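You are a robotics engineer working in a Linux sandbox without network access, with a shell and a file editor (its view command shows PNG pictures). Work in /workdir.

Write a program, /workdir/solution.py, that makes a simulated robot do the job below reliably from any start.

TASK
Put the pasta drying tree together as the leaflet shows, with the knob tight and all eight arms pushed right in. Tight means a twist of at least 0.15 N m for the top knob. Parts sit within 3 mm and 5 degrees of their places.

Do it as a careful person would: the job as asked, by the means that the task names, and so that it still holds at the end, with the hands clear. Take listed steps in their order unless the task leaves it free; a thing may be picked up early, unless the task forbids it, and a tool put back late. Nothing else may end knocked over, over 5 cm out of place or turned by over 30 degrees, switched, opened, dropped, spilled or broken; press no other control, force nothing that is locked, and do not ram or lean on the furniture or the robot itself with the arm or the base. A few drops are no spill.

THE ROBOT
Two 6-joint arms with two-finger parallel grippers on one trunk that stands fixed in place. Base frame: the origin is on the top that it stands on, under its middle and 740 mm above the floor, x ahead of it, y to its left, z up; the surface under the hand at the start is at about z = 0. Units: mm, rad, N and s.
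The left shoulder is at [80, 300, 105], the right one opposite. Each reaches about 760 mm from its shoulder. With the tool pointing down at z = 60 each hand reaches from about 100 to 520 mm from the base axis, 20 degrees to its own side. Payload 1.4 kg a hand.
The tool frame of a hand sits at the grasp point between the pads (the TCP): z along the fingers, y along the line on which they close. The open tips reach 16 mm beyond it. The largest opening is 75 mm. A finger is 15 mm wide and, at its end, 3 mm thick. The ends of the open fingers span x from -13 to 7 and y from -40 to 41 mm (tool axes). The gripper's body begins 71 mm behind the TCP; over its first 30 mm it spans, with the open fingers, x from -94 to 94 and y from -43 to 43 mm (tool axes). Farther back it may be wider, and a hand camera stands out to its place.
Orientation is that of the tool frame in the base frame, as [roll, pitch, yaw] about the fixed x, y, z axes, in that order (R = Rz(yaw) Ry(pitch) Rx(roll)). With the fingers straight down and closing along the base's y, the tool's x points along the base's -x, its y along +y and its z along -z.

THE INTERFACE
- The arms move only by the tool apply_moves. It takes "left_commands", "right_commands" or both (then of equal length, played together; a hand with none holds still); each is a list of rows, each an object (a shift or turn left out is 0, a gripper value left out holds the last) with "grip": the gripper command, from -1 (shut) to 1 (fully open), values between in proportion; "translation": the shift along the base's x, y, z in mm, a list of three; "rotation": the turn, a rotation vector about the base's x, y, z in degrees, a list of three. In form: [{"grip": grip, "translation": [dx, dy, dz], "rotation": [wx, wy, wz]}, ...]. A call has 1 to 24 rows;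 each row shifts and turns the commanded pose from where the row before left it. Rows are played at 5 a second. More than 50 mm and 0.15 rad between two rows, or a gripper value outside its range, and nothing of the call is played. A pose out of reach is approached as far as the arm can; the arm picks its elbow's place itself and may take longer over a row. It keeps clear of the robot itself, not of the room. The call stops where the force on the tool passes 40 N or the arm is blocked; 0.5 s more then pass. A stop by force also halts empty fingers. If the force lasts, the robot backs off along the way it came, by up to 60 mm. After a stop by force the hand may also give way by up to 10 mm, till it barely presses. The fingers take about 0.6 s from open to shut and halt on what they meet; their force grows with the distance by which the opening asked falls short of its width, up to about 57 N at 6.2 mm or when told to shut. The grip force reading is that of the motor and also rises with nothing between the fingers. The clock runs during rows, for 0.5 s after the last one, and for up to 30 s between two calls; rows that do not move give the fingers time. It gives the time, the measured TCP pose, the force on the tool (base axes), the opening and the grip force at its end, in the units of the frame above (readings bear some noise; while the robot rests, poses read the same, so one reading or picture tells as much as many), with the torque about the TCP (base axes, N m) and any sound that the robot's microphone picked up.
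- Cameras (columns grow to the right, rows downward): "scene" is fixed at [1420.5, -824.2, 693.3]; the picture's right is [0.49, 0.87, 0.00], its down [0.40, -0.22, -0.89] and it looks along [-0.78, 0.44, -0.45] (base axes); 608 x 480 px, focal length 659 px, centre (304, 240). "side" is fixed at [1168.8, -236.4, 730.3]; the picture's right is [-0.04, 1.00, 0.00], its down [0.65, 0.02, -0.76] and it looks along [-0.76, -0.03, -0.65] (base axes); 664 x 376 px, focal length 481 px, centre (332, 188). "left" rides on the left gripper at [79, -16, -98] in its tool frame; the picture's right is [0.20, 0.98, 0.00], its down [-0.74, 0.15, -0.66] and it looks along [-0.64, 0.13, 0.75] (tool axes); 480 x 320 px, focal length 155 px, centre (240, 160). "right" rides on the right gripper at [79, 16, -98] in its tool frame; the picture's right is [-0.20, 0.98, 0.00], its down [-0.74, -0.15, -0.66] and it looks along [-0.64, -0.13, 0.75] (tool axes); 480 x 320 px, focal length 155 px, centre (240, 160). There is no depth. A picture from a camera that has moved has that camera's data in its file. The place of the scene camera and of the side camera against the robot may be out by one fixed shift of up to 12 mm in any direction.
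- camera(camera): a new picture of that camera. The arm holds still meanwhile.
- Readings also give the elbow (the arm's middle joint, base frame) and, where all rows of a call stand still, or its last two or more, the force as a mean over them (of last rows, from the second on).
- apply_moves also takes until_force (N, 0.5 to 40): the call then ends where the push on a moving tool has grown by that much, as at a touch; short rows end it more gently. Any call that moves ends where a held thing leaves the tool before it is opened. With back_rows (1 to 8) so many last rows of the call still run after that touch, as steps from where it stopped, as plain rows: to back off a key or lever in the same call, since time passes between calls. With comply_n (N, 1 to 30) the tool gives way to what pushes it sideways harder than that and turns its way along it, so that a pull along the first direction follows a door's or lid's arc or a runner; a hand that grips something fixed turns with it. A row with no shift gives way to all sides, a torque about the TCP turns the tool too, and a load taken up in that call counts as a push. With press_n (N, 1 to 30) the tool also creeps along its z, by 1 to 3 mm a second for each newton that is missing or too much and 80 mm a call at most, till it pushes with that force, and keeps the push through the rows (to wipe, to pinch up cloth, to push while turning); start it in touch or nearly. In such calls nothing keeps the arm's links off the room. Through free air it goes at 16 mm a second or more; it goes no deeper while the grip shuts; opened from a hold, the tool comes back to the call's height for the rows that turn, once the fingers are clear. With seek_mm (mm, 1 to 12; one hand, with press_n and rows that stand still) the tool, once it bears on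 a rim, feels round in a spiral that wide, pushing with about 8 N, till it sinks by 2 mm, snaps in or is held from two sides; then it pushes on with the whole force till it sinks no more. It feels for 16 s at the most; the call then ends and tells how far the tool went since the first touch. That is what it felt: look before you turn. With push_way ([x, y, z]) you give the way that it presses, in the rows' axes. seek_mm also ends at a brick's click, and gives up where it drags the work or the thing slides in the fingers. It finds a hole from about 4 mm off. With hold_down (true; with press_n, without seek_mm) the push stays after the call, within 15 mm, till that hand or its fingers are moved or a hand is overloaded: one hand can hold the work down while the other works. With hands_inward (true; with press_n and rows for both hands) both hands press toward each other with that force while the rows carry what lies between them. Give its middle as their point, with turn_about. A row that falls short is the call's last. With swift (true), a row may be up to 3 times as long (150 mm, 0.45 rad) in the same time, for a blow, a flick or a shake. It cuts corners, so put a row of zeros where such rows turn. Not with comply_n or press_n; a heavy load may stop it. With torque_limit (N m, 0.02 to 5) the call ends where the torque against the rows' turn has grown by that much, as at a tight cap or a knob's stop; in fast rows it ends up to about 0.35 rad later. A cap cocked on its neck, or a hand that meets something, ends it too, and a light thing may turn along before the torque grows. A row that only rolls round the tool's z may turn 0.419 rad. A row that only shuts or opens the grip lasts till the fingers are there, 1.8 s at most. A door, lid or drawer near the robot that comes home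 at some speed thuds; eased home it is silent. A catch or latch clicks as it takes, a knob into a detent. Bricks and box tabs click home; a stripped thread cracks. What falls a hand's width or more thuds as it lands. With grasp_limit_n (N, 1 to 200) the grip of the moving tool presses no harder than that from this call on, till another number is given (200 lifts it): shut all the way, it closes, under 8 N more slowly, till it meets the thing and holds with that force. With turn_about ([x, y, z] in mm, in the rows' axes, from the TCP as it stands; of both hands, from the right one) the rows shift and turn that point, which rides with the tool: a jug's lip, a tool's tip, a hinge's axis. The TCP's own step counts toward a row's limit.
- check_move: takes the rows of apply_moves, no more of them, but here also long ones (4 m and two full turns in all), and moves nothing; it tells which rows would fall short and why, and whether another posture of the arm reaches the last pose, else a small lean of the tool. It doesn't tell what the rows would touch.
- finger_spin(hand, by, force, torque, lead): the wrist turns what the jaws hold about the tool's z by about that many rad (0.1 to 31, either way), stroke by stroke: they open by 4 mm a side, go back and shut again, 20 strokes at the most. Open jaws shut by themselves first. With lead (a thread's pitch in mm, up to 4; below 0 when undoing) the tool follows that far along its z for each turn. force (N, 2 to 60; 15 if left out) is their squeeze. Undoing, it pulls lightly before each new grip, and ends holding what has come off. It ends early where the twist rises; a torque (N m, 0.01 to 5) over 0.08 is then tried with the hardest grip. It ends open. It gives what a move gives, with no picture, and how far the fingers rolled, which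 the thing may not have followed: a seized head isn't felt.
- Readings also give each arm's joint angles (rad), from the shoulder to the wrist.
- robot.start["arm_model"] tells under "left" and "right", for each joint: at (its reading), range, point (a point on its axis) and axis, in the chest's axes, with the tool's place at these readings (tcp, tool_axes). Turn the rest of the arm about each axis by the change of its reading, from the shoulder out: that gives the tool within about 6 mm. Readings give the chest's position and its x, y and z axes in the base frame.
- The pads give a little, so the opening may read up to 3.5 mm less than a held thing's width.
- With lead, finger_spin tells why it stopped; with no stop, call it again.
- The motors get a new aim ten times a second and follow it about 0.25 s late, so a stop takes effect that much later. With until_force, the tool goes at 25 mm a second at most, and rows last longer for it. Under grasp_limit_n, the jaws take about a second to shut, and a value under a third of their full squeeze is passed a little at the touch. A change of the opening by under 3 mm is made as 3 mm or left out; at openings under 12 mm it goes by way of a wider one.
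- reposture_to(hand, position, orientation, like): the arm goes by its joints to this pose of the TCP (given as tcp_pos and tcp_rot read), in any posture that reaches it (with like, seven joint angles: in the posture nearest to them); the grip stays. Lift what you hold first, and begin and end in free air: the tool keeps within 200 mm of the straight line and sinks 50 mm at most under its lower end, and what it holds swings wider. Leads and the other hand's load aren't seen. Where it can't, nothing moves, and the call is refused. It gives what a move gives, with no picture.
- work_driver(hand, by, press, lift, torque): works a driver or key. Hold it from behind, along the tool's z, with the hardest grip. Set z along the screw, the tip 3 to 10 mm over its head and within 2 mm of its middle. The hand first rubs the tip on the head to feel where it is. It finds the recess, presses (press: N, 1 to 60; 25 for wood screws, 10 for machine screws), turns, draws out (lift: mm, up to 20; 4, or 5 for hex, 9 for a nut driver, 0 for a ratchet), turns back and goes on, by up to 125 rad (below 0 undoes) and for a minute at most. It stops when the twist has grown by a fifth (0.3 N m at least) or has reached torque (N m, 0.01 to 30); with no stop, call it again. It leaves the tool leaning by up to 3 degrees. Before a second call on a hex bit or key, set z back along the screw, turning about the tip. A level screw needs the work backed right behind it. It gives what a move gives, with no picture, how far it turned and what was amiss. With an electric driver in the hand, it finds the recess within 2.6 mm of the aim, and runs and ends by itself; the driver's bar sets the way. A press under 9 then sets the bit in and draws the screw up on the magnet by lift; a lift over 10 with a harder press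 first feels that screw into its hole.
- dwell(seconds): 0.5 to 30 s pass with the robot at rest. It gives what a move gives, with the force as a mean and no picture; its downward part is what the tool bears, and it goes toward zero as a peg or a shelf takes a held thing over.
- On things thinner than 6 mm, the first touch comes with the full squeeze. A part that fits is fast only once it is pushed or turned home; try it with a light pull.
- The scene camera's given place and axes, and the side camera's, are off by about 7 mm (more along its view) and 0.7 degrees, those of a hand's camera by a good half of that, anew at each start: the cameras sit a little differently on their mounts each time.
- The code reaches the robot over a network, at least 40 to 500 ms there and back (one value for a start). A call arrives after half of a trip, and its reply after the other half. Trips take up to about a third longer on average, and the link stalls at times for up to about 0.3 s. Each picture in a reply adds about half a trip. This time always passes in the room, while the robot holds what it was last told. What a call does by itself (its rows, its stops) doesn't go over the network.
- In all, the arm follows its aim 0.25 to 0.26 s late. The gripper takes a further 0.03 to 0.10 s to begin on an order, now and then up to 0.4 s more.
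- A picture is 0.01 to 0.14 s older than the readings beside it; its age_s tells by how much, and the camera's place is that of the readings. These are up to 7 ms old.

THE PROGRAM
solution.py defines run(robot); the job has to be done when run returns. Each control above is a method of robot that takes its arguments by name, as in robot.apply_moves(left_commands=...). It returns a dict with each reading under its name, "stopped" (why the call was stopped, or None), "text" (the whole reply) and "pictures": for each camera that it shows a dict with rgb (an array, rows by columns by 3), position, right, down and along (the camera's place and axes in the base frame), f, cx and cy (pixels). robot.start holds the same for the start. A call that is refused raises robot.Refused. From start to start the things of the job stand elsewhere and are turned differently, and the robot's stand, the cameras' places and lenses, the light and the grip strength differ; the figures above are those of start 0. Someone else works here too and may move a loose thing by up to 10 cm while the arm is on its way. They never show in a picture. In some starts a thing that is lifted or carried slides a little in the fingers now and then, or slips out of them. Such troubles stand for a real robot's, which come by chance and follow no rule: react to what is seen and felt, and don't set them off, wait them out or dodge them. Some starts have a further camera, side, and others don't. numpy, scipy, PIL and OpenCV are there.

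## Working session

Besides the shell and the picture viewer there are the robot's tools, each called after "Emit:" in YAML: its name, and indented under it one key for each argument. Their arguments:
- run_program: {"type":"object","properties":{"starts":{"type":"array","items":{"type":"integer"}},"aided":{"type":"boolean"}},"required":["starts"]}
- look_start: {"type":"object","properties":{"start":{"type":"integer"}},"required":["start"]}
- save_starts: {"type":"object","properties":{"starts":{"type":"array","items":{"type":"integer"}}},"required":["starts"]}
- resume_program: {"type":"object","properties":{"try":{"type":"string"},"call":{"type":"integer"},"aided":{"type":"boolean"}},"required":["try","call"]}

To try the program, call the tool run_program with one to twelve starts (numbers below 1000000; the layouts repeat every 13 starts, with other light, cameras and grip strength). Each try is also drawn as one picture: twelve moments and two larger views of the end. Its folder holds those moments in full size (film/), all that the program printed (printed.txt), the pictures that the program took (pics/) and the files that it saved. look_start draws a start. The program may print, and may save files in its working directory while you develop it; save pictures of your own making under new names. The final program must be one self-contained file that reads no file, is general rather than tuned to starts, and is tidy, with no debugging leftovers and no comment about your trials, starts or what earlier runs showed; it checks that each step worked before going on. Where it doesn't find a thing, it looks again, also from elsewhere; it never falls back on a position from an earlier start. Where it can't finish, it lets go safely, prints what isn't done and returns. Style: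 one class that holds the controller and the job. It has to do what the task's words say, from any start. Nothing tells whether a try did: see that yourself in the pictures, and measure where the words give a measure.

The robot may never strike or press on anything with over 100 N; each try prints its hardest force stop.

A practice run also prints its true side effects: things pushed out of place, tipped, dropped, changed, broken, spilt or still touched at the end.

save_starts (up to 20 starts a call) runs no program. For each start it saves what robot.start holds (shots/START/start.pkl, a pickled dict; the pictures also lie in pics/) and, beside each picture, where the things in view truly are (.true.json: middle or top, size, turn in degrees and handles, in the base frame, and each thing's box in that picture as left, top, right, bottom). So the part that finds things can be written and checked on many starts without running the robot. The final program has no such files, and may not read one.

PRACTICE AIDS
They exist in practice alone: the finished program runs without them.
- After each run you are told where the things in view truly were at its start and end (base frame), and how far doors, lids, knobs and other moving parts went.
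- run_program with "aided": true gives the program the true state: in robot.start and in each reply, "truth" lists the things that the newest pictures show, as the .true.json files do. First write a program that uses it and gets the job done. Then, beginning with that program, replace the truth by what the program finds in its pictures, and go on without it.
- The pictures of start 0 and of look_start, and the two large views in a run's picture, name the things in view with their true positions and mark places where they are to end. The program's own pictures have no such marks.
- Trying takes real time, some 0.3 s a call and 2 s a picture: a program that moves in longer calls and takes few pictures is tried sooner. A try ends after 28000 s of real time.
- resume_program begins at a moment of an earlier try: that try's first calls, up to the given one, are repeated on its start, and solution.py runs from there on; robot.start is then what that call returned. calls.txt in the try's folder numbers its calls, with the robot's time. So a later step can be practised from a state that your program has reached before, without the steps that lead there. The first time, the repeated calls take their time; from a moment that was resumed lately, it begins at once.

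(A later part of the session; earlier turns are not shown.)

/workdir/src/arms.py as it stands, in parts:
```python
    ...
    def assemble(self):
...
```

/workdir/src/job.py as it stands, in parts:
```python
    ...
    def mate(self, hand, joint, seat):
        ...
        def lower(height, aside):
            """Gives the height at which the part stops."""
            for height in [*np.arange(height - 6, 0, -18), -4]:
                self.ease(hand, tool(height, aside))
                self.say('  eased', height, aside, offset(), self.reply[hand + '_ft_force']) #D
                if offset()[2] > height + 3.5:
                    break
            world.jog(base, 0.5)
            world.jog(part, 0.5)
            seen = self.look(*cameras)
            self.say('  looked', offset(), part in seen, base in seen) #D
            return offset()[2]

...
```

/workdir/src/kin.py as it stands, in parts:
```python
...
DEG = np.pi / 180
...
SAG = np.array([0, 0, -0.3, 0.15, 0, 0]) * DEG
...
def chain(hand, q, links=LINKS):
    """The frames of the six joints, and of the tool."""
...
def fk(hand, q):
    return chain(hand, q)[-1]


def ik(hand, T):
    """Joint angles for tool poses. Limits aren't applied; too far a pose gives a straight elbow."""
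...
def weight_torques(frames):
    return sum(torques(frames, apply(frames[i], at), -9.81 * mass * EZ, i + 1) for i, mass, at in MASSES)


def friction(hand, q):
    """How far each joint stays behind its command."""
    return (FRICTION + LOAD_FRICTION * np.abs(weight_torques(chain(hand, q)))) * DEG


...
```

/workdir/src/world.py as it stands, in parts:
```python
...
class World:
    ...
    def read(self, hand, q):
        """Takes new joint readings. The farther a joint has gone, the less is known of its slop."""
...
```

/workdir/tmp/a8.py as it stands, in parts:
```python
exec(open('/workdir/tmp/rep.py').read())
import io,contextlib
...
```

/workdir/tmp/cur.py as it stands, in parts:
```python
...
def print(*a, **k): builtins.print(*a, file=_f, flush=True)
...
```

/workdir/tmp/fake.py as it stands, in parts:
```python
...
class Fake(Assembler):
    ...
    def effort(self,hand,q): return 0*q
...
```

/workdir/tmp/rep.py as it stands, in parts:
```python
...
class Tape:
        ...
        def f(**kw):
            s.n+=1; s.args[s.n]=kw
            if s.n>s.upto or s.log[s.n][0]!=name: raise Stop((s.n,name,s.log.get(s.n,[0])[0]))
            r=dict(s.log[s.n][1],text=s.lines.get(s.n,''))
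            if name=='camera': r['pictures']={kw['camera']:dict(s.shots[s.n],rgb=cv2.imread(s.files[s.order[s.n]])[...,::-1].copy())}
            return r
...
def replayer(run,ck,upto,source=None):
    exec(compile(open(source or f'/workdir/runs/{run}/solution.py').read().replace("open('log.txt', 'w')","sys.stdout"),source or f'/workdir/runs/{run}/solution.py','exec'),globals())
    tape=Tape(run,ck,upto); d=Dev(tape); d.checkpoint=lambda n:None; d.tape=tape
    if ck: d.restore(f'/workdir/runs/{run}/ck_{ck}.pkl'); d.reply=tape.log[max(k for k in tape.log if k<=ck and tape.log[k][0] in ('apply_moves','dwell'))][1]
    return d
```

```bash
cd /workdir && cat > tmp/a9.py <<'E'
exec(open('/workdir/tmp/rep.py').read())
def go(run,ck,a,b,h):
    d=replayer(run,ck,b); orig=d.play; out=[]; osh=d.shake; last={}
    def shake(hand,readings,lag=0):
        last['w']=readings; q0=d.world.joints[hand].copy(); sag=d.sag[hand].copy(); osh(hand,readings,lag)
        if hand==h and d.robot.n>=a:
            q=d.world.joints[h]; w=readings
            out.append('%d %s w %s w-read %s sag %s cmd-read %s dz %.1f F %s'%(d.robot.n,'ease' if np.ndim(lag) else 'sett',np.round(w/DEG),(w-q)/DEG,sag/DEG,(ik(h,d.aim[h])-q)/DEG,(fk(h,q)-fk(h,w))[2,3],d.reply[h+'_ft_force']))
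    d.shake=shake; d.say=lambda *a:None
    try: d.assemble()
    except Stop: pass
    builtins.print('\n'.join(out)); builtins.print(friction(h,last['w'])/DEG, SAG/DEG)
go(sys.argv[1],int(sys.argv[2]),int(sys.argv[3]),int(sys.argv[4]),sys.argv[5])
E
./py tmp/a9.py 038_start22 236 268 310 left 2>&1 | tail -40; ./lg 038_start22 236 | head -60
```

```text
276 sett w [-76.   4. 112. -40. -45.   6.] w-read [-0.02 -0.3   0.32 -0.2   0.35  0.08] sag [ 0.   -0.02  0.02 -0.02  0.   -0.01] cmd-read [-0.02 -0.47 -0.12 -0.62  0.43  0.07] dz -0.8 F [-0.7, -1.1, -0.8]
278 sett w [-76.   4. 112. -40. -45.   6.] w-read [ 0.04  0.04  0.19 -0.71  0.02  0.08] sag [-0.01 -0.19  0.21 -0.14  0.21  0.04] cmd-read [ 0.03 -0.32 -0.05 -1.25  0.32  0.12] dz -0.6 F [0.0, -0.1, -0.5]
282 sett w [-76.   4. 112. -40. -45.   6.] w-read [ 0.06  0.07 -0.02  0.04 -0.15  0.1 ] sag [ 0.02 -0.17  0.33 -0.57  0.23  0.09] cmd-read [ 0.07 -0.27 -0.15 -0.92  0.16  0.19] dz 0.6 F [-0.8, -0.2, -1.2]
286 sett w [-75.   4. 112. -40. -45.   6.] w-read [ 0.08  0.02  0.08 -0.2   0.05  0.03] sag [ 0.05 -0.13  0.31 -0.54  0.14  0.15] cmd-read [ 0.13 -0.28 -0.06 -1.14  0.26  0.18] dz 0.1 F [-0.8, 1.2, -1.2]
290 ease w [-75.   4. 114. -42. -45.   6.] w-read [ 0.02  0.44  0.66 -0.47  0.    0.1 ] sag [ 0.1  -0.12  0.36 -0.66  0.16  0.17] cmd-read [ 0.12  0.16  0.57 -1.53  0.24  0.26] dz 7.0 F [-0.4, 1.1, -0.1]
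296 sett w [-75.   4. 112. -39. -45.   6.] w-read [-0.01  0.03  0.13 -0.34 -0.03  0.05] sag [ 0.1  -0.12  0.36 -0.66  0.16  0.17] cmd-read [ 0.09 -0.25  0.03 -1.41  0.21  0.22] dz 0.1 F [-1.0, -0.3, -0.3]
300 ease w [-75.   4. 114. -41. -45.   5.] w-read [-0.07  0.53  0.82 -0.79 -0.1   0.06] sag [ 0.09 -0.1   0.44 -0.87  0.15  0.2 ] cmd-read [ 0.02  0.26  0.8  -2.06  0.12  0.26] dz 7.8 F [0.9, -0.4, 0.0]
306 sett w [-75.   3. 112. -39. -45.   5.] w-read [-0.03 -0.14  0.28 -0.22  0.02 -0.04] sag [ 0.09 -0.1   0.44 -0.87  0.15  0.2 ] cmd-read [ 0.07 -0.4   0.26 -1.49  0.25  0.15] dz 0.3 F [0.3, -0.9, -0.8]
310 ease w [-75.   4. 114. -41. -45.   5.] w-read [-0.    0.36  0.55 -0.33 -0.06  0.06] sag [ 0.08 -0.18  0.61 -1.    0.16  0.18] cmd-read [ 0.07  0.01  0.7  -1.73  0.17  0.23] dz 6.0 F [0.8, 0.0, 0.5]
[0.32 1.   1.12 1.12 0.68 0.55] [ 0.    0.   -0.3   0.15  0.    0.  ]
[802 #273 t=1518] twist -0.10 0.06 0.05 [2.8, -3.1, -0.5]
[806 #274 t=1526] stroke [ 1.04 -0.08 -0.47 -0.14 0.34 0.25] [ -0.6 0.05 295.61] [([292.0, -133.0, 314.0], 142.0, 0)]
[809 #274 t=1537] twist -0.06 0.07 -0.02 [2.2, -3.8, -0.3]
 | 810 apply_moves None ["right hand out of reach, approached as far as the arm can: row 1 (row 1: the arm can't take that pose from this posture; short by 0.0 mm and 0.052 rad)"]
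[813 #275 t=1546] stroke [ 1.37 0.36 -1.12 0.12 1.34 -3.36] [ -0.61 0.11 295.36] [([292.0, -134.0, 314.0], 48.0, 1)]
[816 #275 t=1557] twist -0.07 0.07 0.0 [2.3, -4.0, 0.5]
[820 #276 t=1566] stroke [ 1.85 0.95 -1.1 0.25 1.18 -2.94] [ -0.68 0.14 295.11] [([292.0, -133.0, 314.0], -47.0, 0)]
[823 #276 t=1576] twist -0.08 0.06 0.02 [2.7, -3.3, 0.2]
[828 #277 t=1591] stroke [ 1.22 0.05 -1.19 0.11 1.16 -3.19] [ -0.68 0.16 294.81] [([292.0, -132.0, 313.0], -141.0, 0)]
[831 #277 t=1601] twist -0.08 0.1 0.05 [1.4, -4.5, -0.3]
[836 #278 t=1615] stroke [ 1.78 0.83 -0.22 -0.15 0.68 -2.6 ] [ -0.7 0.19 294.51] [([293.0, -133.0, 313.0], 124.0, 0)]
[840 #278 t=1626] twist -0.06 0.08 -0.01 [1.5, -4.7, 0.6]
[846 #279 t=1641] stroke [ 0.45 -1.68 -0.85 0.22 0.14 -2.97] [ -0.74 0.2 294.3 ] [([294.0, -132.0, 313.0], 28.0, 0)]
[850 #279 t=1651] twist -0.08 0.09 0.05 [0.9, -3.0, 0.7]
[855 #280 t=1660] stroke [-0.07 0.17 -1.14 -0.12 0.04 -2.26] [ -0.81 0.19 294.05] [([295.0, -131.0, 313.0], -67.0, 1)]
[859 #280 t=1672] twist -0.05 0.08 -0.02 [1.1, -4.2, 0.9]
[864 #281 t=1680] stroke [ 0.5 -0.16 -1.63 -0.08 0.08 -1.82] [ -0.85 0.23 293.8 ] [([296.0, -131.0, 312.0], -162.0, 1)]
[866 #281 t=1687] twist -0.06 0.06 -0.02 [1.3, -1.4, 2.1]
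[867 #281 t=1690] twist -0.06 0.08 -0.01 [-0.1, -2.3, -3.5]
[869 #281 t=1694] twist -0.05 0.09 -0.02 [1.2, -3.1, 0.4]
[874 #282 t=1703] stroke [ 0. -0.18 -0.9 -0.12 0.11 -2.1 ] [ -0.88 0.24 293.54] [([296.0, -131.0, 312.0], 103.0, 1)]
[876 #282 t=1709] twist -0.05 0.04 -0.06 [1.6, -2.3, 2.8]
[877 #282 t=1713] twist -0.04 0.08 -0.05 [-0.4, -2.9, -4.4]
[879 #282 t=1717] twist -0.07 0.05 -0.02 [0.2, -3.6, 0.5]
[884 #283 t=1726] stroke [-0.63 -0.51 -1.26 -0.01 0.36 -2.11] [ -0.92 0.24 293.24] [([296.0, -131.0, 312.0], 7.0, 1)]
[886 #283 t=1732] twist -0.02 0.06 -0.1 [1.4, -0.7, 2.7]
[887 #283 t=1736] twist -0.03 0.1 -0.04 [0.8, -3.5, -4.6]
[889 #283 t=1739] twist -0.08 0.07 0.03 [1.9, -3.6, 0.3]
[894 #284 t=1748] stroke [-0.32 -1.33 -0.89 -0.11 0.29 -1.67] [ -0.95 0.18 292.91] [([296.0, -131.0, 311.0], -88.0, 1)]
[896 #284 t=1754] twist -0.03 0.09 -0.06 [1.6, -1.7, 3.1]
[897 #284 t=1758] twist -0.05 0.09 -0.02 [0.6, -3.9, -3.7]
[899 #284 t=1762] twist -0.07 0.05 -0.01 [2.2, -3.4, 0.1]
[904 #285 t=1771] stroke [-1.63 -1.17 -1.12 0.29 0.17 -2.01] [ -0.99 0.19 292.6 ] [([296.0, -130.0, 311.0], 177.0, 1)]
[906 #285 t=1777] twist -0.01 0.07 -0.11 [1.4, -2.4, 2.9]
[907 #285 t=1780] twist -0.03 0.08 -0.06 [-0.3, -2.2, -4.2]
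[909 #285 t=1784] twist -0.08 0.09 0.04 [1.5, -4.4, -0.9]
[914 #286 t=1793] stroke [-1.7 -0.86 -0.61 -0.09 0.55 -1.74] [ -1.01 0.2 292.31] [([296.0, -130.0, 311.0], 82.0, 1)]
[916 #286 t=1799] twist 0.01 0.13 -0.08 [1.9, -1.0, 1.9]
[917 #286 t=1803] twist 0.00 0.11 -0.09 [-0.1, -3.5, -3.5]
[919 #286 t=1807] twist -0.08 0.07 0.03 [1.1, -4.3, 0.4]
[925 #287 t=1822] stroke [-3.24 -1.3 -0.14 0.06 0.21 -2.35] [ -1.04 0.15 292.02] [([296.0, -131.0, 311.0], -13.0, 1)]
[927 #287 t=1827] twist -0.06 0.06 -0.02 [1.8, -1.2, 3.4]
[928 #287 t=1831] twist -0.06 0.08 0.0 [0.8, -4.2, -3.0]
[930 #287 t=1835] twist -0.05 0.11 0.0 [0.9, -3.6, -0.4]
[935 #288 t=1843] stroke [-0.01 0.61 -0.85 -0.17 0.29 -1. ] [ -1.07 0.1 291.76] [([297.0, -131.0, 310.0], -110.0, 1)]
[937 #288 t=1850] twist -0.03 0.08 -0.06 [1.1, -1.7, 2.2]
[938 #288 t=1853] twist -0.04 0.06 -0.07 [-1.0, -2.9, -3.9]
[940 #288 t=1857] twist -0.05 0.07 -0.03 [0.9, -4.2, 0.5]
[945 #289 t=1866] stroke [ 0.12 -0.23 -0.92 -0.36 0.28 -0.87] [ -1.06 0.06 291.67] [([297.0, -130.0, 310.0], 155.0, 1)]
[947 #289 t=1872] twist -0.01 0.09 -0.1 [0.9, -2.1, 3.3]
[948 #289 t=1876] twist -0.02 0.08 -0.09 [-0.4, -3.8, -0.6]
[950 #289 t=1880] twist -0.04 0.09 -0.04 [0.6, -4.6, 0.1]
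[955 #290 t=1888] stroke [-0.75 -0.28 -1.06 -0.41 0.02 -0.94] [ -1.07 0.03 291.6 ] [([297.0, -130.0, 310.0], 60.0, 1)]
[957 #290 t=1894] twist -0.04 0.05 -0.07 [1.5, -1.9, 1.4]
[958 #290 t=1898] twist -0.01 0.11 -0.08 [-1.3, -2.6, -0.1]
[960 #290 t=1902] twist -0.03 0.12 -0.03 [1.2, -2.8, -0.1]
[965 #291 t=1910] stroke [-0.55 -1. -0.18 -0.42 0.34 -1.01] [ -1.07 -0.06 291.55] [([297.0, -130.0, 310.0], -35.0, 1)]
[967 #291 t=1916] twist 0.33 0.47 -0.4 [0.9, -3.1, 3.0]
 | 968 apply_moves None ["right hand out of reach, approached as far as the arm can: row 1 (row 1: the arm can't take that pose from this posture; short by 0.0 mm and 0.052 rad)"]
[971 #291 t=1926] STEP push in arm 1 1
```

```bash
cd /workdir && grep -n "def friction" -A14 src/kin.py; grep -n "SAG\|STIFFNESS" src/kin.py; grep -n "def readings_for" -B1 -A22 src/world.py
```

```text
212:def friction(hand, q):
213-    """How far each joint stays behind its command."""
214-    return (FRICTION + LOAD_FRICTION * np.abs(weight_torques(chain(hand, q)))) * DEG
215-
216-
217-def read_pose(reply, hand):
218-    return pose(Rotation.from_euler('xyz', reply[hand + '_tcp_rot']).as_matrix(), reply[hand + '_tcp_pos'])
219-
220-
221-# The arm as balls (x, y, z, radius), for a finger and by the frame that carries them.
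222-FINGER_BALLS = np.array([(x, r, z, r) for z, r, xs in (
223-    (14.5, 1.6, (-5, 0.5, 5.5)), (6, 2.2, (-13, -4, 5)), (-4, 3, (-21, -8, 4)), (-15, 4.2, (-31, -14, 3)),
224-    (-27, 6.5, (-38, -19, 1)), (-40, 9, (-49, -25, -2)), (-56, 12, (-60, -32, -5)),
225-    (-64, 11, (-82,))) for x in xs])
226-HAND_BALLS = np.array([(x, y, -82, 15) for x in (-80, -44, -14) for y in (-35, -12, 12, 35)]
153:STIFFNESS = 1000 * np.array([80, 80, 80, 10, 10, 10.0])
155:SAG = np.array([0, 0, -0.3, 0.15, 0, 0]) * DEG
90-
91:    def readings_for(self, hand, T):
92-        """The joint readings at which the tool truly has this pose."""
93-        q = wanted = ik(hand, T)
94-        for _ in range(3):
95-            q = q + wanted - ik(hand, self.arm(hand, q)[0])
96-        return q
97-
98-    def rough_readings(self, hand, tools):
99-        """The same for many poses at once, allowing only for the largest errors."""
100-        return ik(hand, inv(self.mount(hand)) @ tools) - self.errors[hand][self.OFFSET]
101-
102-    def place(self, thing):
103-        """The pose of a body or a hand in the base frame."""
104-        if thing is None:
105-            return np.eye(4)
106-        if thing in HANDS:
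107-            return self.arm(thing, self.joints[thing])[0]
108-        return self.place(thing.parent) @ thing.pose
109-
110-    def sway(self, thing):
111-        """The small move, in the base frame, that each error in the state gives a body or a hand."""
112-        if isinstance(thing, Body):
113-            J = self.sway(thing.parent)
```

```bash
cd /workdir && for s in 17 26 25 22; do echo "== $s"; grep -E "MATE|eased|looked|FAILURE|SEATED|centred" runs/038_start$s/log.txt | awk '{ $2=""; $3=""; print }' | cut -c1-150 | awk -v s=$s 'BEGIN{n=0} {print}' > tmp/mate_$s.txt; wc -l tmp/mate_$s.txt; done; head -52 tmp/mate_17.txt | tr -s ' '
```

```text
== 17
114 tmp/mate_17.txt
== 26
131 tmp/mate_26.txt
== 25
145 tmp/mate_25.txt
== 22
171 tmp/mate_22.txt
[60 MATE upper foot ['right'] [-0.23 -0.79 41.64] [ 45.64 19.61 104.86 52.22 -3.21 -44.35]
[64 centred 1.2
[65 eased 24 (0, 0) [ 0.97 0.7 29.11] [1.1, 1.1, 0.0]
[66 looked [ 0.29 0.17 29.03] True True
[69 centred 1.2
[70 eased 23.026890712115307 (0, 0) [ 0.57 0.83 28.1 ] [-0.8, -1.3, -1.5]
[71 looked [-0.04 0.66 28.09] True True
[75 centred 1.7
[79 centred 2.0
[81 centred 1.6
[82 eased 22.08858685282081 (1, 0) [ 2.36 1.31 26.43] [0.6, -0.3, 0.0]
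[83 looked [ 1.31 0.96 26.21] True True
[86 centred 1.3
[88 centred 1.2
[89 eased 20.208601392146193 (-1, 0) [-0.38 1.18 24.16] [0.5, 0.0, 0.6]
[90 looked [-1.16 0.63 23.88] True True
[93 centred 0.4
[94 eased 17.878843463188478 (0, 1) [-0.71 0.96 21.93] [-0.9, 0.1, 0.0]
[95 looked [-1.69 0.34 21.84] True True
[98 centred 1.8
[100 centred 0.5
[101 eased 15.84078000803461 (0, -1) [-0.48 -0.68 19.74] [-0.3, 0.9, -0.7]
[102 looked [-0.91 -0.14 19.36] True True
[104 FAILURE the upper foot doesn't go in
[116 MATE upper foot ['right'] [-0.89 -1.98 41.73] [ 46.04 19.08 105.59 51.85 -3.12 -46.1 ]
[120 centred 1.6
[122 centred 1.7
[124 centred 1.4
[125 eased 24 (0, 0) [ 0.21 0.07 27.44] [0.9, 0.8, -1.2]
[126 eased 6 (0, 0) [-1.02 -0.53 14.76] [1.6, 2.3, 4.8]
[127 looked [-1.97 -0.26 14.57] True True
[130 centred 1.1
[131 eased 8.571760142193897 (0, 0) [ 1.55 0.47 12.55] [-0.4, -1.3, -0.6]
[132 looked [ 0.7 0.29 12.43] True True
[135 centred 1.1
[136 eased 6.428519619879069 (1, 0) [ 2.22 -0.38 10.47] [-1.4, -0.3, -1.4]
[137 looked [ 1.22 0.28 10.1 ] True True
[141 centred 0.4
[142 eased 4.102517742763755 (-1, 0) [ 0.77 -0.47 7.87] [0.0, -0.2, -1.0]
[143 looked [ 0.34 -0.36 8.06] True True
[146 centred 0.6
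[147 eased 2.0632337523539377 (0, 1) [0.54 0.21 6.61] [1.7, 0.3, -0.8]
[148 looked [ 0.45 -0.01 6.23] True True
[151 centred 0.6
[152 eased 0.22913933658506025 (0, -1) [-0.05 -0.7 5.13] [0.7, -0.3, 0.0]
[153 looked [ 0.41 -0.01 5. ] True True
[155 FAILURE the upper foot doesn't go in
[167 MATE upper foot ['right'] [-1.97 -0.92 39.28] [ 46.32 17.44 107.74 51.04 -3.15 -47.24]
[172 centred 1.6
[174 centred 1.0
[175 eased 24 (0, 0) [ 0.44 0.45 26.04] [-1.7, -0.9, -1.4]
[176 eased 6 (0, 0) [0.97 0.36 8.48] [-0.7, -0.7, -1.4]
```

```bash
cd /workdir; grep -v centred tmp/mate_25.txt | tr -s ' ' | sed -E 's/([0-9]+\.[0-9])[0-9]+/\1/g' | sed -n 5,75p; grep FAILURE -B3 tmp/mate_26.txt | tr -s ' '
```

```text
[84 eased 8.8 (0, 0) [-0.0 -0.4 11.7] [0.8, -0.9, -1.2]
[86 eased -4 (0, 0) [ 0.5 -0.6 3.3] [1.9, 0.5, 0.8]
[88 looked [ 0.3 -0.1 3.3] True True
[92 SEATED upper foot 0 [-0.0 0.4 -0.0 -0.1 0.0 0.1 ] [([410.0, -131.0, 15.0], 149.0, 0)]
[112 MATE post ['right', 'left'] [ 0.1 2.7 35.3] [ 50.8 13.3 112.6 42.4 53.8 -104.6]
[124 eased 22 (0, 0) [ 0.7 -1.3 26.8] [-0.9, -2.8, -1.6]
[126 looked [-0.2 -0.1 27.3] True True
[138 eased 21.3 (0, 0) [-0.9 -0.4 24.1] [-1.3, 0.1, -1.8]
[140 eased 3.3 (0, 0) [-1.4 -1.5 8.0] [0.1, -0.6, -1.7]
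[142 looked [-0.7 -1.0 8.5] True True
[166 eased 2.5 (1, 0) [ 0.8 -0.2 7.4] [0.6, -0.7, -0.8]
[168 looked [-0.2 -0.2 7.8] True True
[176 eased 1.8 (-1, 0) [-3.5 -0.8 11.8] [-2.1, -0.9, 1.0]
[178 looked [-1.2 -0.2 12.4] True True
[190 eased 6.4 (0, 1) [-0.2 0.3 12.0] [-0.3, 1.1, 1.4]
[192 looked [-0.3 0. 12.3] True True
[212 eased 6.3 (0, -1) [ 0.2 -0.8 12.3] [-2.0, -1.8, -0.7]
[214 looked [-0.3 -0.1 12.6] True True
[217 FAILURE the post doesn't go in
[229 MATE post ['right'] [ 0.4 0.3 37.0] [ 50.1 14.1 111.8 43.9 54.3 -103.5]
[233 eased 22 (0, 0) [ 0.0 -1.6 24.0] [0.1, -1.4, -0.9]
[234 eased 4 (0, 0) [-1.1 -0.8 12.0] [-0.2, 2.7, 1.5]
[235 looked [-1.5 -0.4 12.3] True True
[247 eased 6.3 (0, 0) [-0.6 -0.6 9.9 ] [0.7, 1.1, 1.1]
[248 looked [-1.3 -0.3 10.2] True True
[259 eased 4.2 (1, 0) [0.7 0.1 7.4] [1.0, 0.1, -0.9]
[260 eased -4 (1, 0) [0.8 1.3 0.7] [0.6, -0.4, 0.7]
[261 looked [-0.5 0.3 1.2] True True
[264 SEATED post 0 [-0.2 0.0 0.1 -0.4 0.0 -0.1] [([407.0, -141.0, 152.0], -124.0, 0)]
[281 MATE pale hub ['right', 'left'] [ -2.8 1.2 100.8] [ 10.1 -7.4 97.3 48.8 -34.7 -33.0]
[293 eased 76 (0, 0) [ 0.8 -0.1 74.2] [3.0, 0.4, 3.6]
[295 eased 58 (0, 0) [ 0.4 -0.6 57.6] [2.5, -0.7, 1.4]
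[297 eased 40 (0, 0) [ 0.4 -0.1 38.6] [3.4, -0.4, 1.6]
[299 eased 22 (0, 0) [-0.4 -0.0 18.8] [1.1, 0.1, 0.6]
[301 eased 4 (0, 0) [-0.8 -0.0 1.2] [0.8, 0.4, 0.0]
[303 eased -4 (0, 0) [0.0 0.2 1.6] [0.7, -0.6, 3.4]
[305 looked [ 0.2 -0.0 0.7] True True
[309 SEATED pale hub 0 [-0.0 -0.1 0.4 -0.3 0.4 0.3] [([407.0, -141.0, 223.0], -123.0, 0)]
[351 MATE collar ['left', 'right'] [ 1. -0.6 77.6] [-59.0 14.6 104.2 -29.4 -25.6 0.2]
[357 eased 50 (0, 0) [-0.3 0.2 54. ] [1.2, -1.2, 1.7]
[359 looked [-0.7 1.3 55.5] True True
[368 eased 49.5 (0, 0) [-0.4 0.3 52.1] [0.7, -0.6, 0.1]
[370 eased 31.5 (0, 0) [-0.0 -0.4 37.4] [0.1, -1.6, 1.9]
[372 looked [-0.8 0.0 39.0] True True
[379 eased 33.0 (1, 0) [ 0.3 -0.3 40.4] [0.8, -1.5, 1.6]
[381 looked [-0.5 0.3 41.7] True True
[390 eased 35.7 (-1, 0) [-1.2 0.3 39.8] [1.3, -1.5, 0.8]
[392 looked [-1.3 0.0 41.0] True True
[405 eased 35.0 (0, 1) [-0.6 0.4 38.4] [0.4, -0.4, 0.3]
[407 eased 17.0 (0, 1) [ 0.3 -0. 25.8] [0.9, -0.8, 1.3]
[409 looked [-1.0 0.6 27. ] True True
[426 eased 20.9 (0, -1) [ 0.1 0.0 25.7] [0.3, -2.4, 0.5]
[428 looked [-0.8 -0.5 26.9 ] True True
[430 FAILURE the collar doesn't go in
[444 MATE collar ['left', 'right'] [-1.4 0.3 77.2 ] [-41.1 17.6 100.0 -27.5 37.2 -0.2]
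[466 eased 50 (0, 0) [-1.6 0.8 55.1] [0.3, -0.5, 0.8]
[468 looked [-1.7 0.9 56.7] True True
[490 eased 50.7 (0, 0) [-0.1 1.0 55.2] [1.6, -1.2, 1.0]
[492 looked [-1.0 1.7 57.0] True True
[514 eased 51.0 (1, 0) [-1.3 -0.2 54.6] [1.4, -0.4, 0.8]
[516 looked [-1.0 0.7 56.4] True True
[534 eased 50.4 (-1, 0) [-1.4 -0.1 55.4] [1.5, -0.4, 1.4]
[536 looked [-2.9 1.1 56.9] True True
[552 eased 50.9 (0, 1) [ 0.5 1.7 55.3] [2.4, -0.7, 2.0]
[554 looked [-0.4 2.3 56.9] True True
[572 eased 50.9 (0, -1) [-0.5 -0.5 51.2] [0.8, -0.3, 1.1]
[574 eased 32.9 (0, -1) [ 0.8 -1.4 31.9 ] [1.0, -0.5, 0.7]
[576 eased 14.9 (0, -1) [ 1.7 -0.5 19.5] [-0.7, 0.3, 1.2]
[578 looked [ 0.5 0.2 21.0] True True
[581 FAILURE the collar doesn't go in
[594 MATE collar ['left', 'right'] [-0.3 1.6 78.6] [-67.2 28.1 85.9 -25.4 -63.7 1.3 ]
[140 centred 0.1
[142 eased 8.788830120912856 (0, -1) [-0.37 -0.14 13. ] [0.9, 1.7, 0.1]
[144 looked [-0.47 -0.48 13.43] True True
[147 FAILURE the upper foot doesn't go in
--
[234 centred 0.3
[236 eased 4.707772314904458 (0, -1) [-0.25 -0.22 9.37] [-1.1, -1.6, -0.6]
[238 looked [0.16 0.23 9.74] True True
[241 FAILURE the upper foot doesn't go in
```

```bash
cd /workdir && ls runs/038_start22 | grep -v ck_ ; sed -n 276,279p runs/038_start22/calls.txt | cut -c1-400; sed -n 140,216p src/kin.py
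```

```text
calls.txt
film
film.png
log.pkl
log.txt
pics
printed.txt
solution.py
276 571.3 s apply_moves
277 571.6 s check_move
278 576.9 s apply_moves
279 577.2 s camera
def circle(n):
    return np.arange(n) * 2 * np.pi / n


# ---------------------------------------------------------------- the arms

# Joints: azimuth, shoulder, elbow, wrist pitch, wrist yaw, roll.
BASE = {'left': np.array([60.0, 300.0, 0.0]), 'right': np.array([60.0, -300.0, 0.0])}
LINKS = np.array([(0, 0, 0), (20, 0, 105), (0, 0, 264), (-60, 0, 245), (0, 0, 74), (0, 0, 0)], float)
AXES = (2, 1, 1, 1, 0, 2)
TOOL = np.array([44.0, 0.0, 166.3])
Q_LOW = np.array([-2.58, -1.0, 0.30, -1.535, -1.53, -2.059])
Q_HIGH = np.array([2.58, 2.05, 3.05, 1.535, 1.53, 2.059])
STIFFNESS = 1000 * np.array([80, 80, 80, 10, 10, 10.0])
FRICTION, LOAD_FRICTION = np.array([0.32, 0.53, 0.75, 0.7, 0.65, 0.55]), np.array([0, 7, 6, 33, 33, 0]) / 1e5
SAG = np.array([0, 0, -0.3, 0.15, 0, 0]) * DEG
MASSES = ((1, 1.4, (0, 0, 132)), (2, 1.0, (-30, 0, 122)), (3, 0.45, (0, 0, 37)), (4, 0.4, (0, 0, 0)),
          (5, 0.7, (9, 0, 71)))


def chain(hand, q, links=LINKS):
    """The frames of the six joints, and of the tool."""
    q = np.asarray(q)
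    frames = [pose(p=BASE[hand])]
    for i, axis in enumerate(AXES):
        step = (rx, ry, rz)[axis](q[..., i])
        step[..., :3, 3] = links[i]
        frames.append(frames[-1] @ step)
    return frames[1:] + [frames[-1] @ pose(p=TOOL)]


def fk(hand, q):
    return chain(hand, q)[-1]


def ik(hand, T):
    """Joint angles for tool poses. Limits aren't applied; too far a pose gives a straight elbow."""
    R = T[..., :3, :3]
    wrist = T[..., :3, 3] - R @ TOOL - BASE[hand]
    azimuth = np.arctan2(wrist[..., 1], wrist[..., 0])
    L = rz(-azimuth)[..., :3, :3] @ R
    pitch = np.arctan2(L[..., 0, 2], L[..., 2, 2]) % (2 * np.pi)
    r = norm(wrist[..., :2]) - LINKS[1, 0] - LINKS[4, 2] * np.sin(pitch)
    z = wrist[..., 2] - LINKS[1, 2] - LINKS[4, 2] * np.cos(pitch)
    upper, fore = norm(LINKS[2:4])
    bend = np.arccos(np.clip((r * r + z * z - upper ** 2 - fore ** 2) / (2 * upper * fore), -1, 1))
    shoulder = np.arctan2(r, z) - np.arctan2(fore * np.sin(bend), upper + fore * np.cos(bend))
    elbow = bend - np.arctan2(LINKS[3, 0], LINKS[3, 2])
    return np.stack([azimuth, shoulder, elbow, wrap(pitch - shoulder - elbow),
                     np.arcsin(np.clip(-L[..., 1, 2], -1, 1)), np.arctan2(L[..., 1, 0], L[..., 1, 1])], -1)


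def leeway(q):
    """How far the joints are from their nearest limit."""
    return np.minimum(q - Q_LOW, Q_HIGH - q).min(-1)


def screws(frames):
    """The small move, in the base frame, that each joint makes per rad."""
    axes = np.array([F[:3, a] for F, a in zip(frames, AXES)])
    return np.vstack([np.cross([F[:3, 3] for F in frames[:6]], axes).T, axes.T])


def torques(frames, point, force, joints=6):
    """What a force at a point asks of the joints, in N mm."""
    return np.r_[force, np.cross(point, force)] @ screws(frames) * (np.arange(6) < joints)


def weight_torques(frames):
    return sum(torques(frames, apply(frames[i], at), -9.81 * mass * EZ, i + 1) for i, mass, at in MASSES)


def friction(hand, q):
    """How far each joint stays behind its command."""
    return (FRICTION + LOAD_FRICTION * np.abs(weight_torques(chain(hand, q)))) * DEG
```

```bash
cd /workdir && cat > tmp/b1.py <<'E'
exec(open('/workdir/tmp/rep.py').read())
run=sys.argv[1]; cks=sorted(int(f.split('_')[-1][:-4]) for f in glob.glob(f'/workdir/runs/{run}/ck_*.pkl'))
d=replayer(run,cks[0],int(sys.argv[2])); orig=d.play; out=[]; osh=d.shake; kind=['follow',None]
def shake(hand,readings,lag=0):
    kind[:]=['ease' if np.ndim(lag) else 'settle',readings]
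    try: osh(hand,readings,lag)
    finally: kind[:]=['follow',None]
def play(hand,commands,vetted=True):
    q0=d.world.joints[hand].copy(); c0=ik(hand,d.aim[hand]); orig(hand,commands,vetted); q=d.world.joints[hand].copy()
    out.append(dict(n=d.robot.n,hand=hand,kind=kind[0],wanted=kind[1],q0=q0,c0=c0,q=q,commands=np.array(commands),sag=d.sag[hand].copy(),effort=d.effort(hand,q),f=friction(hand,q),tau=weight_torques(chain(hand,q)),held=d.held[hand] and d.held[hand].name))
d.shake=shake; d.play=play; d.say=lambda *a:None
try: d.assemble()
except Stop as e: builtins.print(e)
pickle.dump(out,open(f'/workdir/tmp/plays_{run}.pkl','wb')); builtins.print(run,len(out))
E
(for s in 22 17 14; do ./py tmp/b1.py 038_start$s 480; done > tmp/b1a.txt 2>&1 &) ; (for s in 25 26 20; do ./py tmp/b1.py 038_start$s 480; done > tmp/b1b.txt 2>&1 &) ; cat src/knob.py; cat src/room.py
```

```text
    # ------------------------------------------------------------ the knob

    KNOB_HOME, KNOB_GAPE, STEP = 292, 56, 5 * DEG
    KNOB_GRASPS = shift(z=22) @ ry(np.pi - np.arange(50, 95, 10) * DEG)
    TIGHT, DRAG = 0.25, 0.10  # N m: the twist aimed for, and the least that the wrists' friction adds to its reading

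    def arc(self, hand, axis, grasps):
        """The tool poses, in clockwise order, of the grasp that can go farthest round an upright axis."""
        count = round(2 * np.pi / self.STEP)
        tools = axis @ rz(-circle(count))[:, None] @ grasps
        flat, scene = tools.reshape(-1, 4, 4), self.room.scene([self.world.part['knob']])
        cost = self.strain(hand, np.array([flat, moved(flat, 22 * EZ)]), self.KNOB_GAPE, scene)
        runs = np.zeros((2 * count, len(grasps)), int)
        for i, row in enumerate(np.tile(cost.reshape(count, -1) < max(4, cost.min() + 3), (2, 1))):
            runs[i] = (runs[i - 1] + 1) * row
        end, best = np.unravel_index(runs.argmax(), runs.shape)
        return tools[np.arange(end - min(runs.max(), 26) + 1, end + 1) % count, best]

    def start_knob(self):
        """Sets the knob on its stud and gives it a first turn."""
        world, joint = self.world, self.JOINTS['knob']
        knob, post = world.part['knob'], world.part['post']
        self.locate(post)
        top = world.place(post) @ joint.seat
        hand = self.fetch(knob, top, 22 * EZ)
        arc = self.arc(hand, top, inv(knob.pose)[None])
        ends = np.array([arc @ shift(z=-self.BACK)])
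        arc = arc[:1 + np.flatnonzero(np.isfinite(self.strain(hand, ends, self.KNOB_GAPE, None))).max(initial=-1)][-13:]
        self.say('first turn', len(arc)) #D
        if len(arc) < 5:
            self.working = hand, ik(hand, self.twin(hand, top, 22 * EZ) @ inv(knob.pose))
            raise Failure("the knob can't be turned as it is held")
        seats = inv(world.place(post)) @ arc @ knob.pose
        cameras = self.mate(hand, joint, seats[0])
        with suppress(Failure):
            self.slide(hand, *(world.place(post) @ moved(seats[1:], -2 * EZ) @ inv(knob.pose)))
        self.seat(knob, joint, cameras)

    def brace(self, hand, reserved):
        """The best grasp for holding the post still, clear of reserved balls, and its cost."""
        post = self.world.part['post']
        poses, _, costs, _ = post.shape.grasps
        grasps = (post.shape.symmetries[:, None] @ poses).reshape(-1, 4, 4)
        tools = self.world.place(post) @ grasps
        cost = np.tile(costs, 4) + self.fitness(hand, tools, 0.1 * EZ, 28, self.room.scene([post]))
        if (fit := np.isfinite(cost)).any():
            cost[fit] -= 0.3 * self.room.rooms(hand, ik(hand, tools[fit]), hand_balls(hand, 50), None, [reserved])[:, 3]
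        return cost.min(), grasps[cost.argmin()]

    def tighten(self):
        """Screws the knob down with one hand while the other holds the post."""
        world, knob, plans = self.world, self.world.part['knob'], []
        self.locate(knob)
        for hand in HANDS:
            if len(arc := self.arc(hand, world.place(knob), self.KNOB_GRASPS)):
                cost, grasp = self.brace(OTHER[hand], self.arm_at(hand, arc[::3]))
                plans.append((cost + 150 / len(arc) + 3 * len(self.room.shunned[hand]), hand, grasp))
                self.say('TIGHTEN', hand, len(arc), cost) #D
        cost, hand, grasp = min(plans, key=lambda plan: plan[0], default=(np.inf, None, None))
        if np.isinf(cost):
            raise Failure('there is no way to turn the knob')
        self.grip(hand, self.KNOB_GAPE)
        self.park(hand)
        self.take(OTHER[hand], world.part['post'], grasp, 28, 50, 40)
        self.bracing = OTHER[hand]
        try:
            self.visit_knob(hand)
        finally:
            self.bracing = None
            self.release(OTHER[hand], 50)
            world.jog(knob)
        self.tight = True

    def visit_knob(self, hand):
        """Brings the fingers round the knob, screws it down and takes them away again."""
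        world, knob = self.world, self.world.part['knob']
        arc = inv(world.place(knob)) @ self.arc(hand, world.place(knob), self.KNOB_GRASPS)
        self.say('arc', len(arc)) #D
        if len(arc) < 6:
            self.working = hand, self.posture(hand)
            raise Failure('there is no room to turn the knob')
        middle = len(arc) // 2
        entries = np.array([moved(arc[middle] @ shift(z=-back), up * EZ) for back, up in ((30, 30), (0, 40), (50, 0))])
        entry = entries[self.strain(hand, world.place(knob) @ entries[None], 75, self.room.scene()).argmin()]
        self.travel(hand, world.place(knob) @ entry, world.place(knob) @ arc[middle])
        world.jog(knob)
        self.expect(knob, hand)
        try:
            self.slide(hand, *(world.place(knob) @ np.array([entry, *arc[middle::-1]])))
            self.screw(hand, arc)
        finally:
            self.grip(hand, self.KNOB_GAPE)
            at = gap(world.place(knob) @ arc, world.place(hand))[1].argmin()
            way = arc[np.linspace(at, middle, abs(at - middle) + 1).astype(int)]
            self.back_out(hand, *(world.place(knob) @ np.array([*way, entry])))

    def screw(self, hand, arc):
        """Turns the knob stroke by stroke, from the arc's start, until both wrists feel that it is tight."""
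        world, knob = self.world, self.world.part['knob']
        drags, hard = [self.DRAG], 0
        for _ in range(round(10 * 2 * np.pi / self.STEP / (len(arc) - 1))):
            world.jog(knob, 0.5)
            world.loosen(knob, sigmas((0, 0, 0.1), 0))
            self.expect(knob, hand)
            if gap(world.place(hand), world.place(knob) @ arc[0])[0] > 2.5:
                self.settle(hand, world.place(knob) @ arc[0])
            self.say(' stroke', untwist(inv(world.place(knob) @ arc[0]) @ world.place(hand)) * U, knob.pose[:3, 3], self.true('knob')) #D
            if not 29 < self.grip(hand, 0, 45 if hard < 2 else 200) < 37:
                if world.opening[hand] < 20 and knob.misses > 1:
                    world.lose(knob)
                raise Failure('the fingers missed the knob')
            down = knob.pose[2, 3] < self.KNOB_HOME + 1.8
            for stretch in np.array_split(arc[1:], len(arc) // 6 if down or hard else 1):
                self.slide(hand, *(world.place(knob) @ stretch), pace=30)
                reading = (self.reply[hand + '_moment'][2] - self.reply[OTHER[hand] + '_moment'][2]) / 2
                torque = reading - max(self.DRAG, np.median(drags))
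                self.say('   twist %.2f' % torque, self.reply[hand + '_moment'][2], self.reply[OTHER[hand] + '_moment'][2], self.reply[hand + '_ft_force']) #D
                if (down or hard > 1) and torque > (self.TIGHT if hard < 5 else 0.7 * self.TIGHT):
                    return
            self.grip(hand, self.KNOB_GAPE)
            if torque > 0.1:
                hard += 1
            else:
                drags.append(reading)
            knob.pose[2, 3] = max(knob.pose[2, 3] - (len(arc) - 1) * self.STEP / (2 * np.pi), self.KNOB_HOME - 0.3)
            self.slide(hand, *(world.place(knob) @ arc[-2::-1]), pace=40)
        raise Failure("the knob doesn't get tight")


# ---------------------------------------------------------------- where the arms can go

JOINT_REACH = np.array([450, 420, 330, 240, 180, 110.0])


class Room:
    """The table, what stands on it besides the parts, and the free ways between these."""

    CELL, CORNER, CELLS, TALLEST = 10.0, np.array([-400.0, -1100.0, 0.0]), (140, 160), 290
    FOOTPRINTS = (((0, 0), 75), (BASE['left'][:2], 125), (BASE['right'][:2], 125))
    LEEWAY, ELBOW_ROOM, BODY_ROOM = 5 * DEG, 12, 5

    def __init__(self, world, rng):
        self.world, self.rng = world, rng
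        self.views, self.refused = [], {hand: [] for hand in HANDS}
        self.forgive()
        self.cells = self.CORNER[:2] + self.CELL * np.indices(self.CELLS).transpose(1, 2, 0)
        self.table, self.wall = np.zeros(self.CELLS), (EX, -200.0)
        self.set_heights(np.full(self.CELLS, self.TALLEST))

    def forgive(self):
        """Forgets the postures in which a step has failed, and the extra room that the robot has asked for."""
        self.shunned = {hand: [] for hand in HANDS}
        self.elbow_room, self.body_room = self.ELBOW_ROOM, self.BODY_ROOM

    def set_heights(self, heights):
        self.heights = heights
        filled = (np.arange(40) * self.CELL <= heights[..., None]) & (heights[..., None] > 0)
        self.space = (ndimage.distance_transform_edt(~filled, self.CELL) - self.CELL).astype(np.float32)

    def lookup(self, field, points):
        cells = (points - self.CORNER[:field.ndim]) / self.CELL
        return ndimage.map_coordinates(field, np.moveaxis(cells, -1, 0), order=1, mode='nearest')

    def note(self, name, picture):
        """Keeps what a picture tells of free space: wherever table or wood shows, nothing else stands."""
        table = picture.colours['table'] > 0.5
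        other = (~table & (picture.colours['wood'] < 0.5)).astype(np.uint8)
        broad = cv2.morphologyEx(other, cv2.MORPH_OPEN, np.ones((5, 5)))
        drawn = cv2.morphologyEx(broad & (picture.colours['robot'] < 0.5), cv2.MORPH_CLOSE, np.ones((21, 21)))
        free = table | ((broad | drawn) == 0)
        kinds = np.where(self.world.covered(name, picture), 0, 1 + free + table).astype(np.uint8)
        self.views.append((name, self.world.joints.get(name), picture.f, picture.centre, kinds))

    def with_leaflet(self, heights, solid, rim, facing):
        """Heights in which the leaflet leans back from its lower edge; that is sought among some cells."""
        edges = (shift(*self.cells[rim].T)[:, None] @ rz(facing + np.arange(-30, 31, 2) * DEG)).reshape(-1, 4, 4)
        strip = np.transpose(grid((8, 16, 30), np.arange(-200, 201, 25), 0))
        behind, before = (self.lookup(solid * 1.0, carry(edges, k * strip)[..., :2]).mean(1) for k in (-1, 1))
        self.leaflet_fit = (behind - before).max(), edges[(behind - before).argmax()] #D
        if np.max(behind - before, initial=0) < 0.7:
            return heights
        edge = edges[np.argmax(behind - before)]
        ahead, aside = np.moveaxis((self.cells - edge[:2, 3]) @ edge[:2, :2], -1, 0)
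        slope, near = np.clip(24 - 2 * ahead, 0, self.TALLEST), np.abs(ahead + 35) < 115
        heights = np.where(near & (np.abs(aside) < 185), slope, heights)
        return np.where(near & (np.abs(aside) < 350), np.minimum(heights, slope), heights)

    def remap(self):
        """Carves the fixed obstacles and the table's outline out of all noted pictures."""
        levels = np.arange(0, self.TALLEST, 20)
        voxels = np.concatenate([np.repeat(self.cells[:, :, None], len(levels), 2),
                                 np.broadcast_to(levels[:, None], self.CELLS + (len(levels), 1))], -1)
        votes = np.zeros((4,) + voxels.shape[:3], np.int16)
        for name, q, f, centre, kinds in self.views:
            camera = self.world.cameras[name].pose
            seen = apply(inv(camera if q is None else self.world.arm(name, q)[0] @ camera), voxels)
            pixels = np.rint(centre + f * seen[..., :2] / np.maximum(seen[..., 2:], 1e-3))
            shown = (seen[..., 2] > 30) & np.all((pixels >= 0) & (pixels < kinds.shape[::-1]), -1)
            shown &= (norm(seen) < 750) | (q is None)
            kind = np.zeros(shown.shape, np.uint8)
            kind[shown] = kinds[tuple(pixels[shown].astype(int).T[::-1])]
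            votes += kind == np.arange(4)[:, None, None, None]
        blocked, wood, table = votes[1:]
        green = ndimage.binary_opening(table[..., 0] > 0.5 * (wood + blocked)[..., 0], np.ones((3, 3)))
        labels, _ = ndimage.label(ndimage.binary_closing(green, np.ones((5, 5))))
        near = labels[(norm(self.cells - [150, -150]) < 250) & (labels > 0)]
        corners = np.int32(hull(np.argwhere(labels == np.bincount(near, minlength=1).argmax())[:, ::-1]))
        top = cv2.fillConvexPoly(np.zeros(self.CELLS, np.uint8), corners, 1) > 0
        self.dev = votes, green, top #D
        standing = wood + table <= 0.2 * blocked
        spots = self.cells[top]
        front = unit(np.linalg.eigh(np.cov(spots.T))[1][:, 0])
        front = min((rz(a)[:2, :2] @ front * np.sign(front[0]) for a in np.arange(-12, 13) * DEG),
                    key=lambda way: np.ptp(spots @ way))
        depth = self.cells @ front - min(spots @ front)
        own = np.any([norm(self.cells - centre) < radius for centre, radius in self.FOOTPRINTS], 0)
        solid = ndimage.binary_opening(standing[..., 0] & ~own & (top | (depth < 400)), np.ones((5, 5)))
        overhang = ndimage.binary_dilation(solid, np.ones((11, 11))) & ~own
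        standing &= solid[..., None] | (overhang[..., None] & (blocked > 1))
        standing = ndimage.binary_opening(standing, np.ones((3, 3, 1)))
        heights = np.minimum((standing * (levels + 20)).max(2), self.TALLEST)
        rim = solid & (depth > 150) & ndimage.binary_dilation(green, iterations=2)
        heights = self.with_leaflet(heights, solid, rim, np.arctan2(front[1], front[0]))
        self.wall = np.r_[front, 0], min(spots @ front)
        self.set_heights(heights)
        self.table = ndimage.distance_transform_edt(top & ~own & (heights == 0), self.CELL) - self.CELL

    def scene(self, skip=()):
        return [(part.shape, self.world.place(part)) for part in self.world.parts if part not in skip]

    @staticmethod
    def own_room(hand, q, carried):
        """The distance from an arm to the trunk and the other base, and from what it carries to its own shoulder."""
        frames = chain(hand, q)
        centres, radii = arm_balls(frames, carried)
        fixed = [(np.eye(4), capsule) for capsule in TRUNK] + [(pose(p=BASE[OTHER[hand]]), c) for c in PLINTH]
        own = [(pose(p=BASE[hand]), capsule) for capsule in PLINTH] + list(zip(frames, SHOULDER))
        return np.min([(to_segment(centres[:, some], *np.moveaxis(carry(T, np.array([a, b], float)), -2, 0))
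                        - 0.8 * radii[some]).min(1) - r
                       for some, capsules in ((slice(None), fixed), (slice(len(carried)), own))
                       for T, (a, b, r) in capsules], 0)

    def rooms(self, hand, q, carried, scene, others=()):
        """The room round an arm at these joint angles: of the hand and of the links to the things about, to the
        robot's body, and to other balls. With no scene, only the robot counts."""
        if len(q) > 400:
            return np.concatenate([self.rooms(hand, part, carried, scene, others)
                                   for part in np.array_split(q, len(q) // 400 + 1)])
        centres, radii = arm_balls(chain(hand, q), carried)
        things, arm = np.full((2,) + centres.shape[:2], 999.0)
        if scene is not None:
            things = np.min([centres[..., 2], self.lookup(self.space, centres) - 3,
                             centres @ self.wall[0] - self.wall[1] - 10], 0)
        flat, sizes = centres.reshape(-1, 3), np.tile(radii, len(q))
        squares = dot(flat, flat)

        def within(middle, reach):
            return np.flatnonzero(squares - 2 * flat @ middle + middle @ middle < (sizes + reach + 45) ** 2)
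        for shape, T in scene or ():
            near = within(apply(T, shape.middle), shape.radius)
            things.flat[near] = np.minimum(things.flat[near], to_boxes(apply(inv(T), flat[near]), shape.boxes))
        for at, extents in others:
            for some in np.array_split(np.arange(len(at)), len(at) // 24 + 1):
                middle = at[some].mean(0)
                near = within(middle, max(norm(at[some] - middle) + extents[some]) + self.elbow_room)
                apart = (distances(at[some], flat[near]) - extents[some, None]).min(0)
                arm.flat[near] = np.minimum(arm.flat[near], apart - self.elbow_room)
        body = self.own_room(hand, q, carried)
        if (close := body < 45).any():
            read = self.world.rough_readings(hand, fk(hand, q[close]))
            body[close] = np.minimum(self.own_room(hand, read, carried),
                                     self.own_room(hand, read + self.world.errors[hand][World.OFFSET], carried) + 5)
        body = 2 * (body - self.body_room)
        for refused in self.refused[hand]:
            body = np.minimum(body, norm((q - refused) * JOINT_REACH) - 25)
        things, n = things - radii, len(carried)
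        return np.stack([things[:, :n].min(1), things[:, n:].min(1), body, (arm - radii).min(1)], 1).clip(None, 45)

    def route(self, hand, start, goal, free, margin=22.0):
        """Joint angles to go by, in straight stretches that keep clear; None if there is no way."""
        ends = np.array([start, goal])
        at_ends = free(ends)

        def passable(a, b):
            q = np.linspace(a, b, int(norm((b - a) * JOINT_REACH) / 14) + 2)
            away = distances(q * JOINT_REACH, ends * JOINT_REACH)[..., None]
            wanted = np.minimum(margin, (np.minimum(at_ends, 0.6 * at_ends) - 1.5 + 0.08 * away).min(1))
            return np.all(free(q[::5]) > wanted[::5]) and np.all(free(q) > wanted)
        if passable(start, goal):
            return ends
        for count, spread in ((150, 0.25), (400, 0.45), (900, 0.7)):
            share = np.clip(self.rng.uniform(-0.4, 1.4, (count, 1)), 0, 1)
            nodes = start + share * (goal - start) + spread * self.rng.uniform(0.3, 1.2, (count, 1)) * (
                self.rng.standard_normal((count, 6)) * [0.7, 0.7, 0.9, 1, 1, 1] - [0, 0.6, 0.4, 0, 0, 0])
            nodes = nodes[leeway(nodes) > 1.5 * self.LEEWAY]
            nodes = np.vstack([ends, nodes[free(nodes).min(1) > margin][:160]])
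            lengths = distances(nodes * JOINT_REACH, nodes * JOINT_REACH) + 30
            proven = set()
            for _ in range(count):
                costs, before = dijkstra(lengths, indices=0, return_predecessors=True)
                if np.isinf(costs[1]):
                    break
                path = [1]
                while path[-1]:
                    path.append(before[path[-1]])
                for step in zip(path, path[1:]):
                    if step not in proven and not passable(*nodes[list(step)]):
                        lengths[step] = lengths[step[::-1]] = 0
                        break
                    proven.add(step)
                else:
                    return nodes[path[::-1]]
        return None

    def viewpoints(self, hand, target, near, far, liking, count=9000):
        """Joint angles from which the hand's camera shows a point, best first. liking rates the camera's place."""
        rng, mount = self.rng, self.world.cameras[hand].pose
        away = unit(rng.standard_normal((count, 3)))
        away[:, 2] = np.abs(away[:, 2]) * 1.15 - 0.15
        away, distance = unit(away), rng.uniform(near, far, count)
        ray = unit(np.stack([rng.uniform(-0.8, 0.8, count), rng.uniform(-0.7, -0.3, count), np.ones(count)], 1))

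        def frame(z, hint):
            x = unit(np.cross(hint, z))
            return pose(np.stack([x, np.cross(z, x), z], -1))
        camera = moved(frame(-away, rng.standard_normal((count, 3))) @ inv(frame(ray, EY)),
                       target + away * distance[:, None])
        q = ik(hand, camera @ inv(mount))
        keep = (leeway(q) > 1.6 * self.LEEWAY) & (q[:, 2] > 38 * DEG)
        cost = (2 * (distance - near) / (far - near) + ray[:, 0] ** 2 - liking(away)
                + norm((q - self.world.joints[hand]) * JOINT_REACH) / 900)[keep]
        return q[keep][np.argsort(cost)]
```

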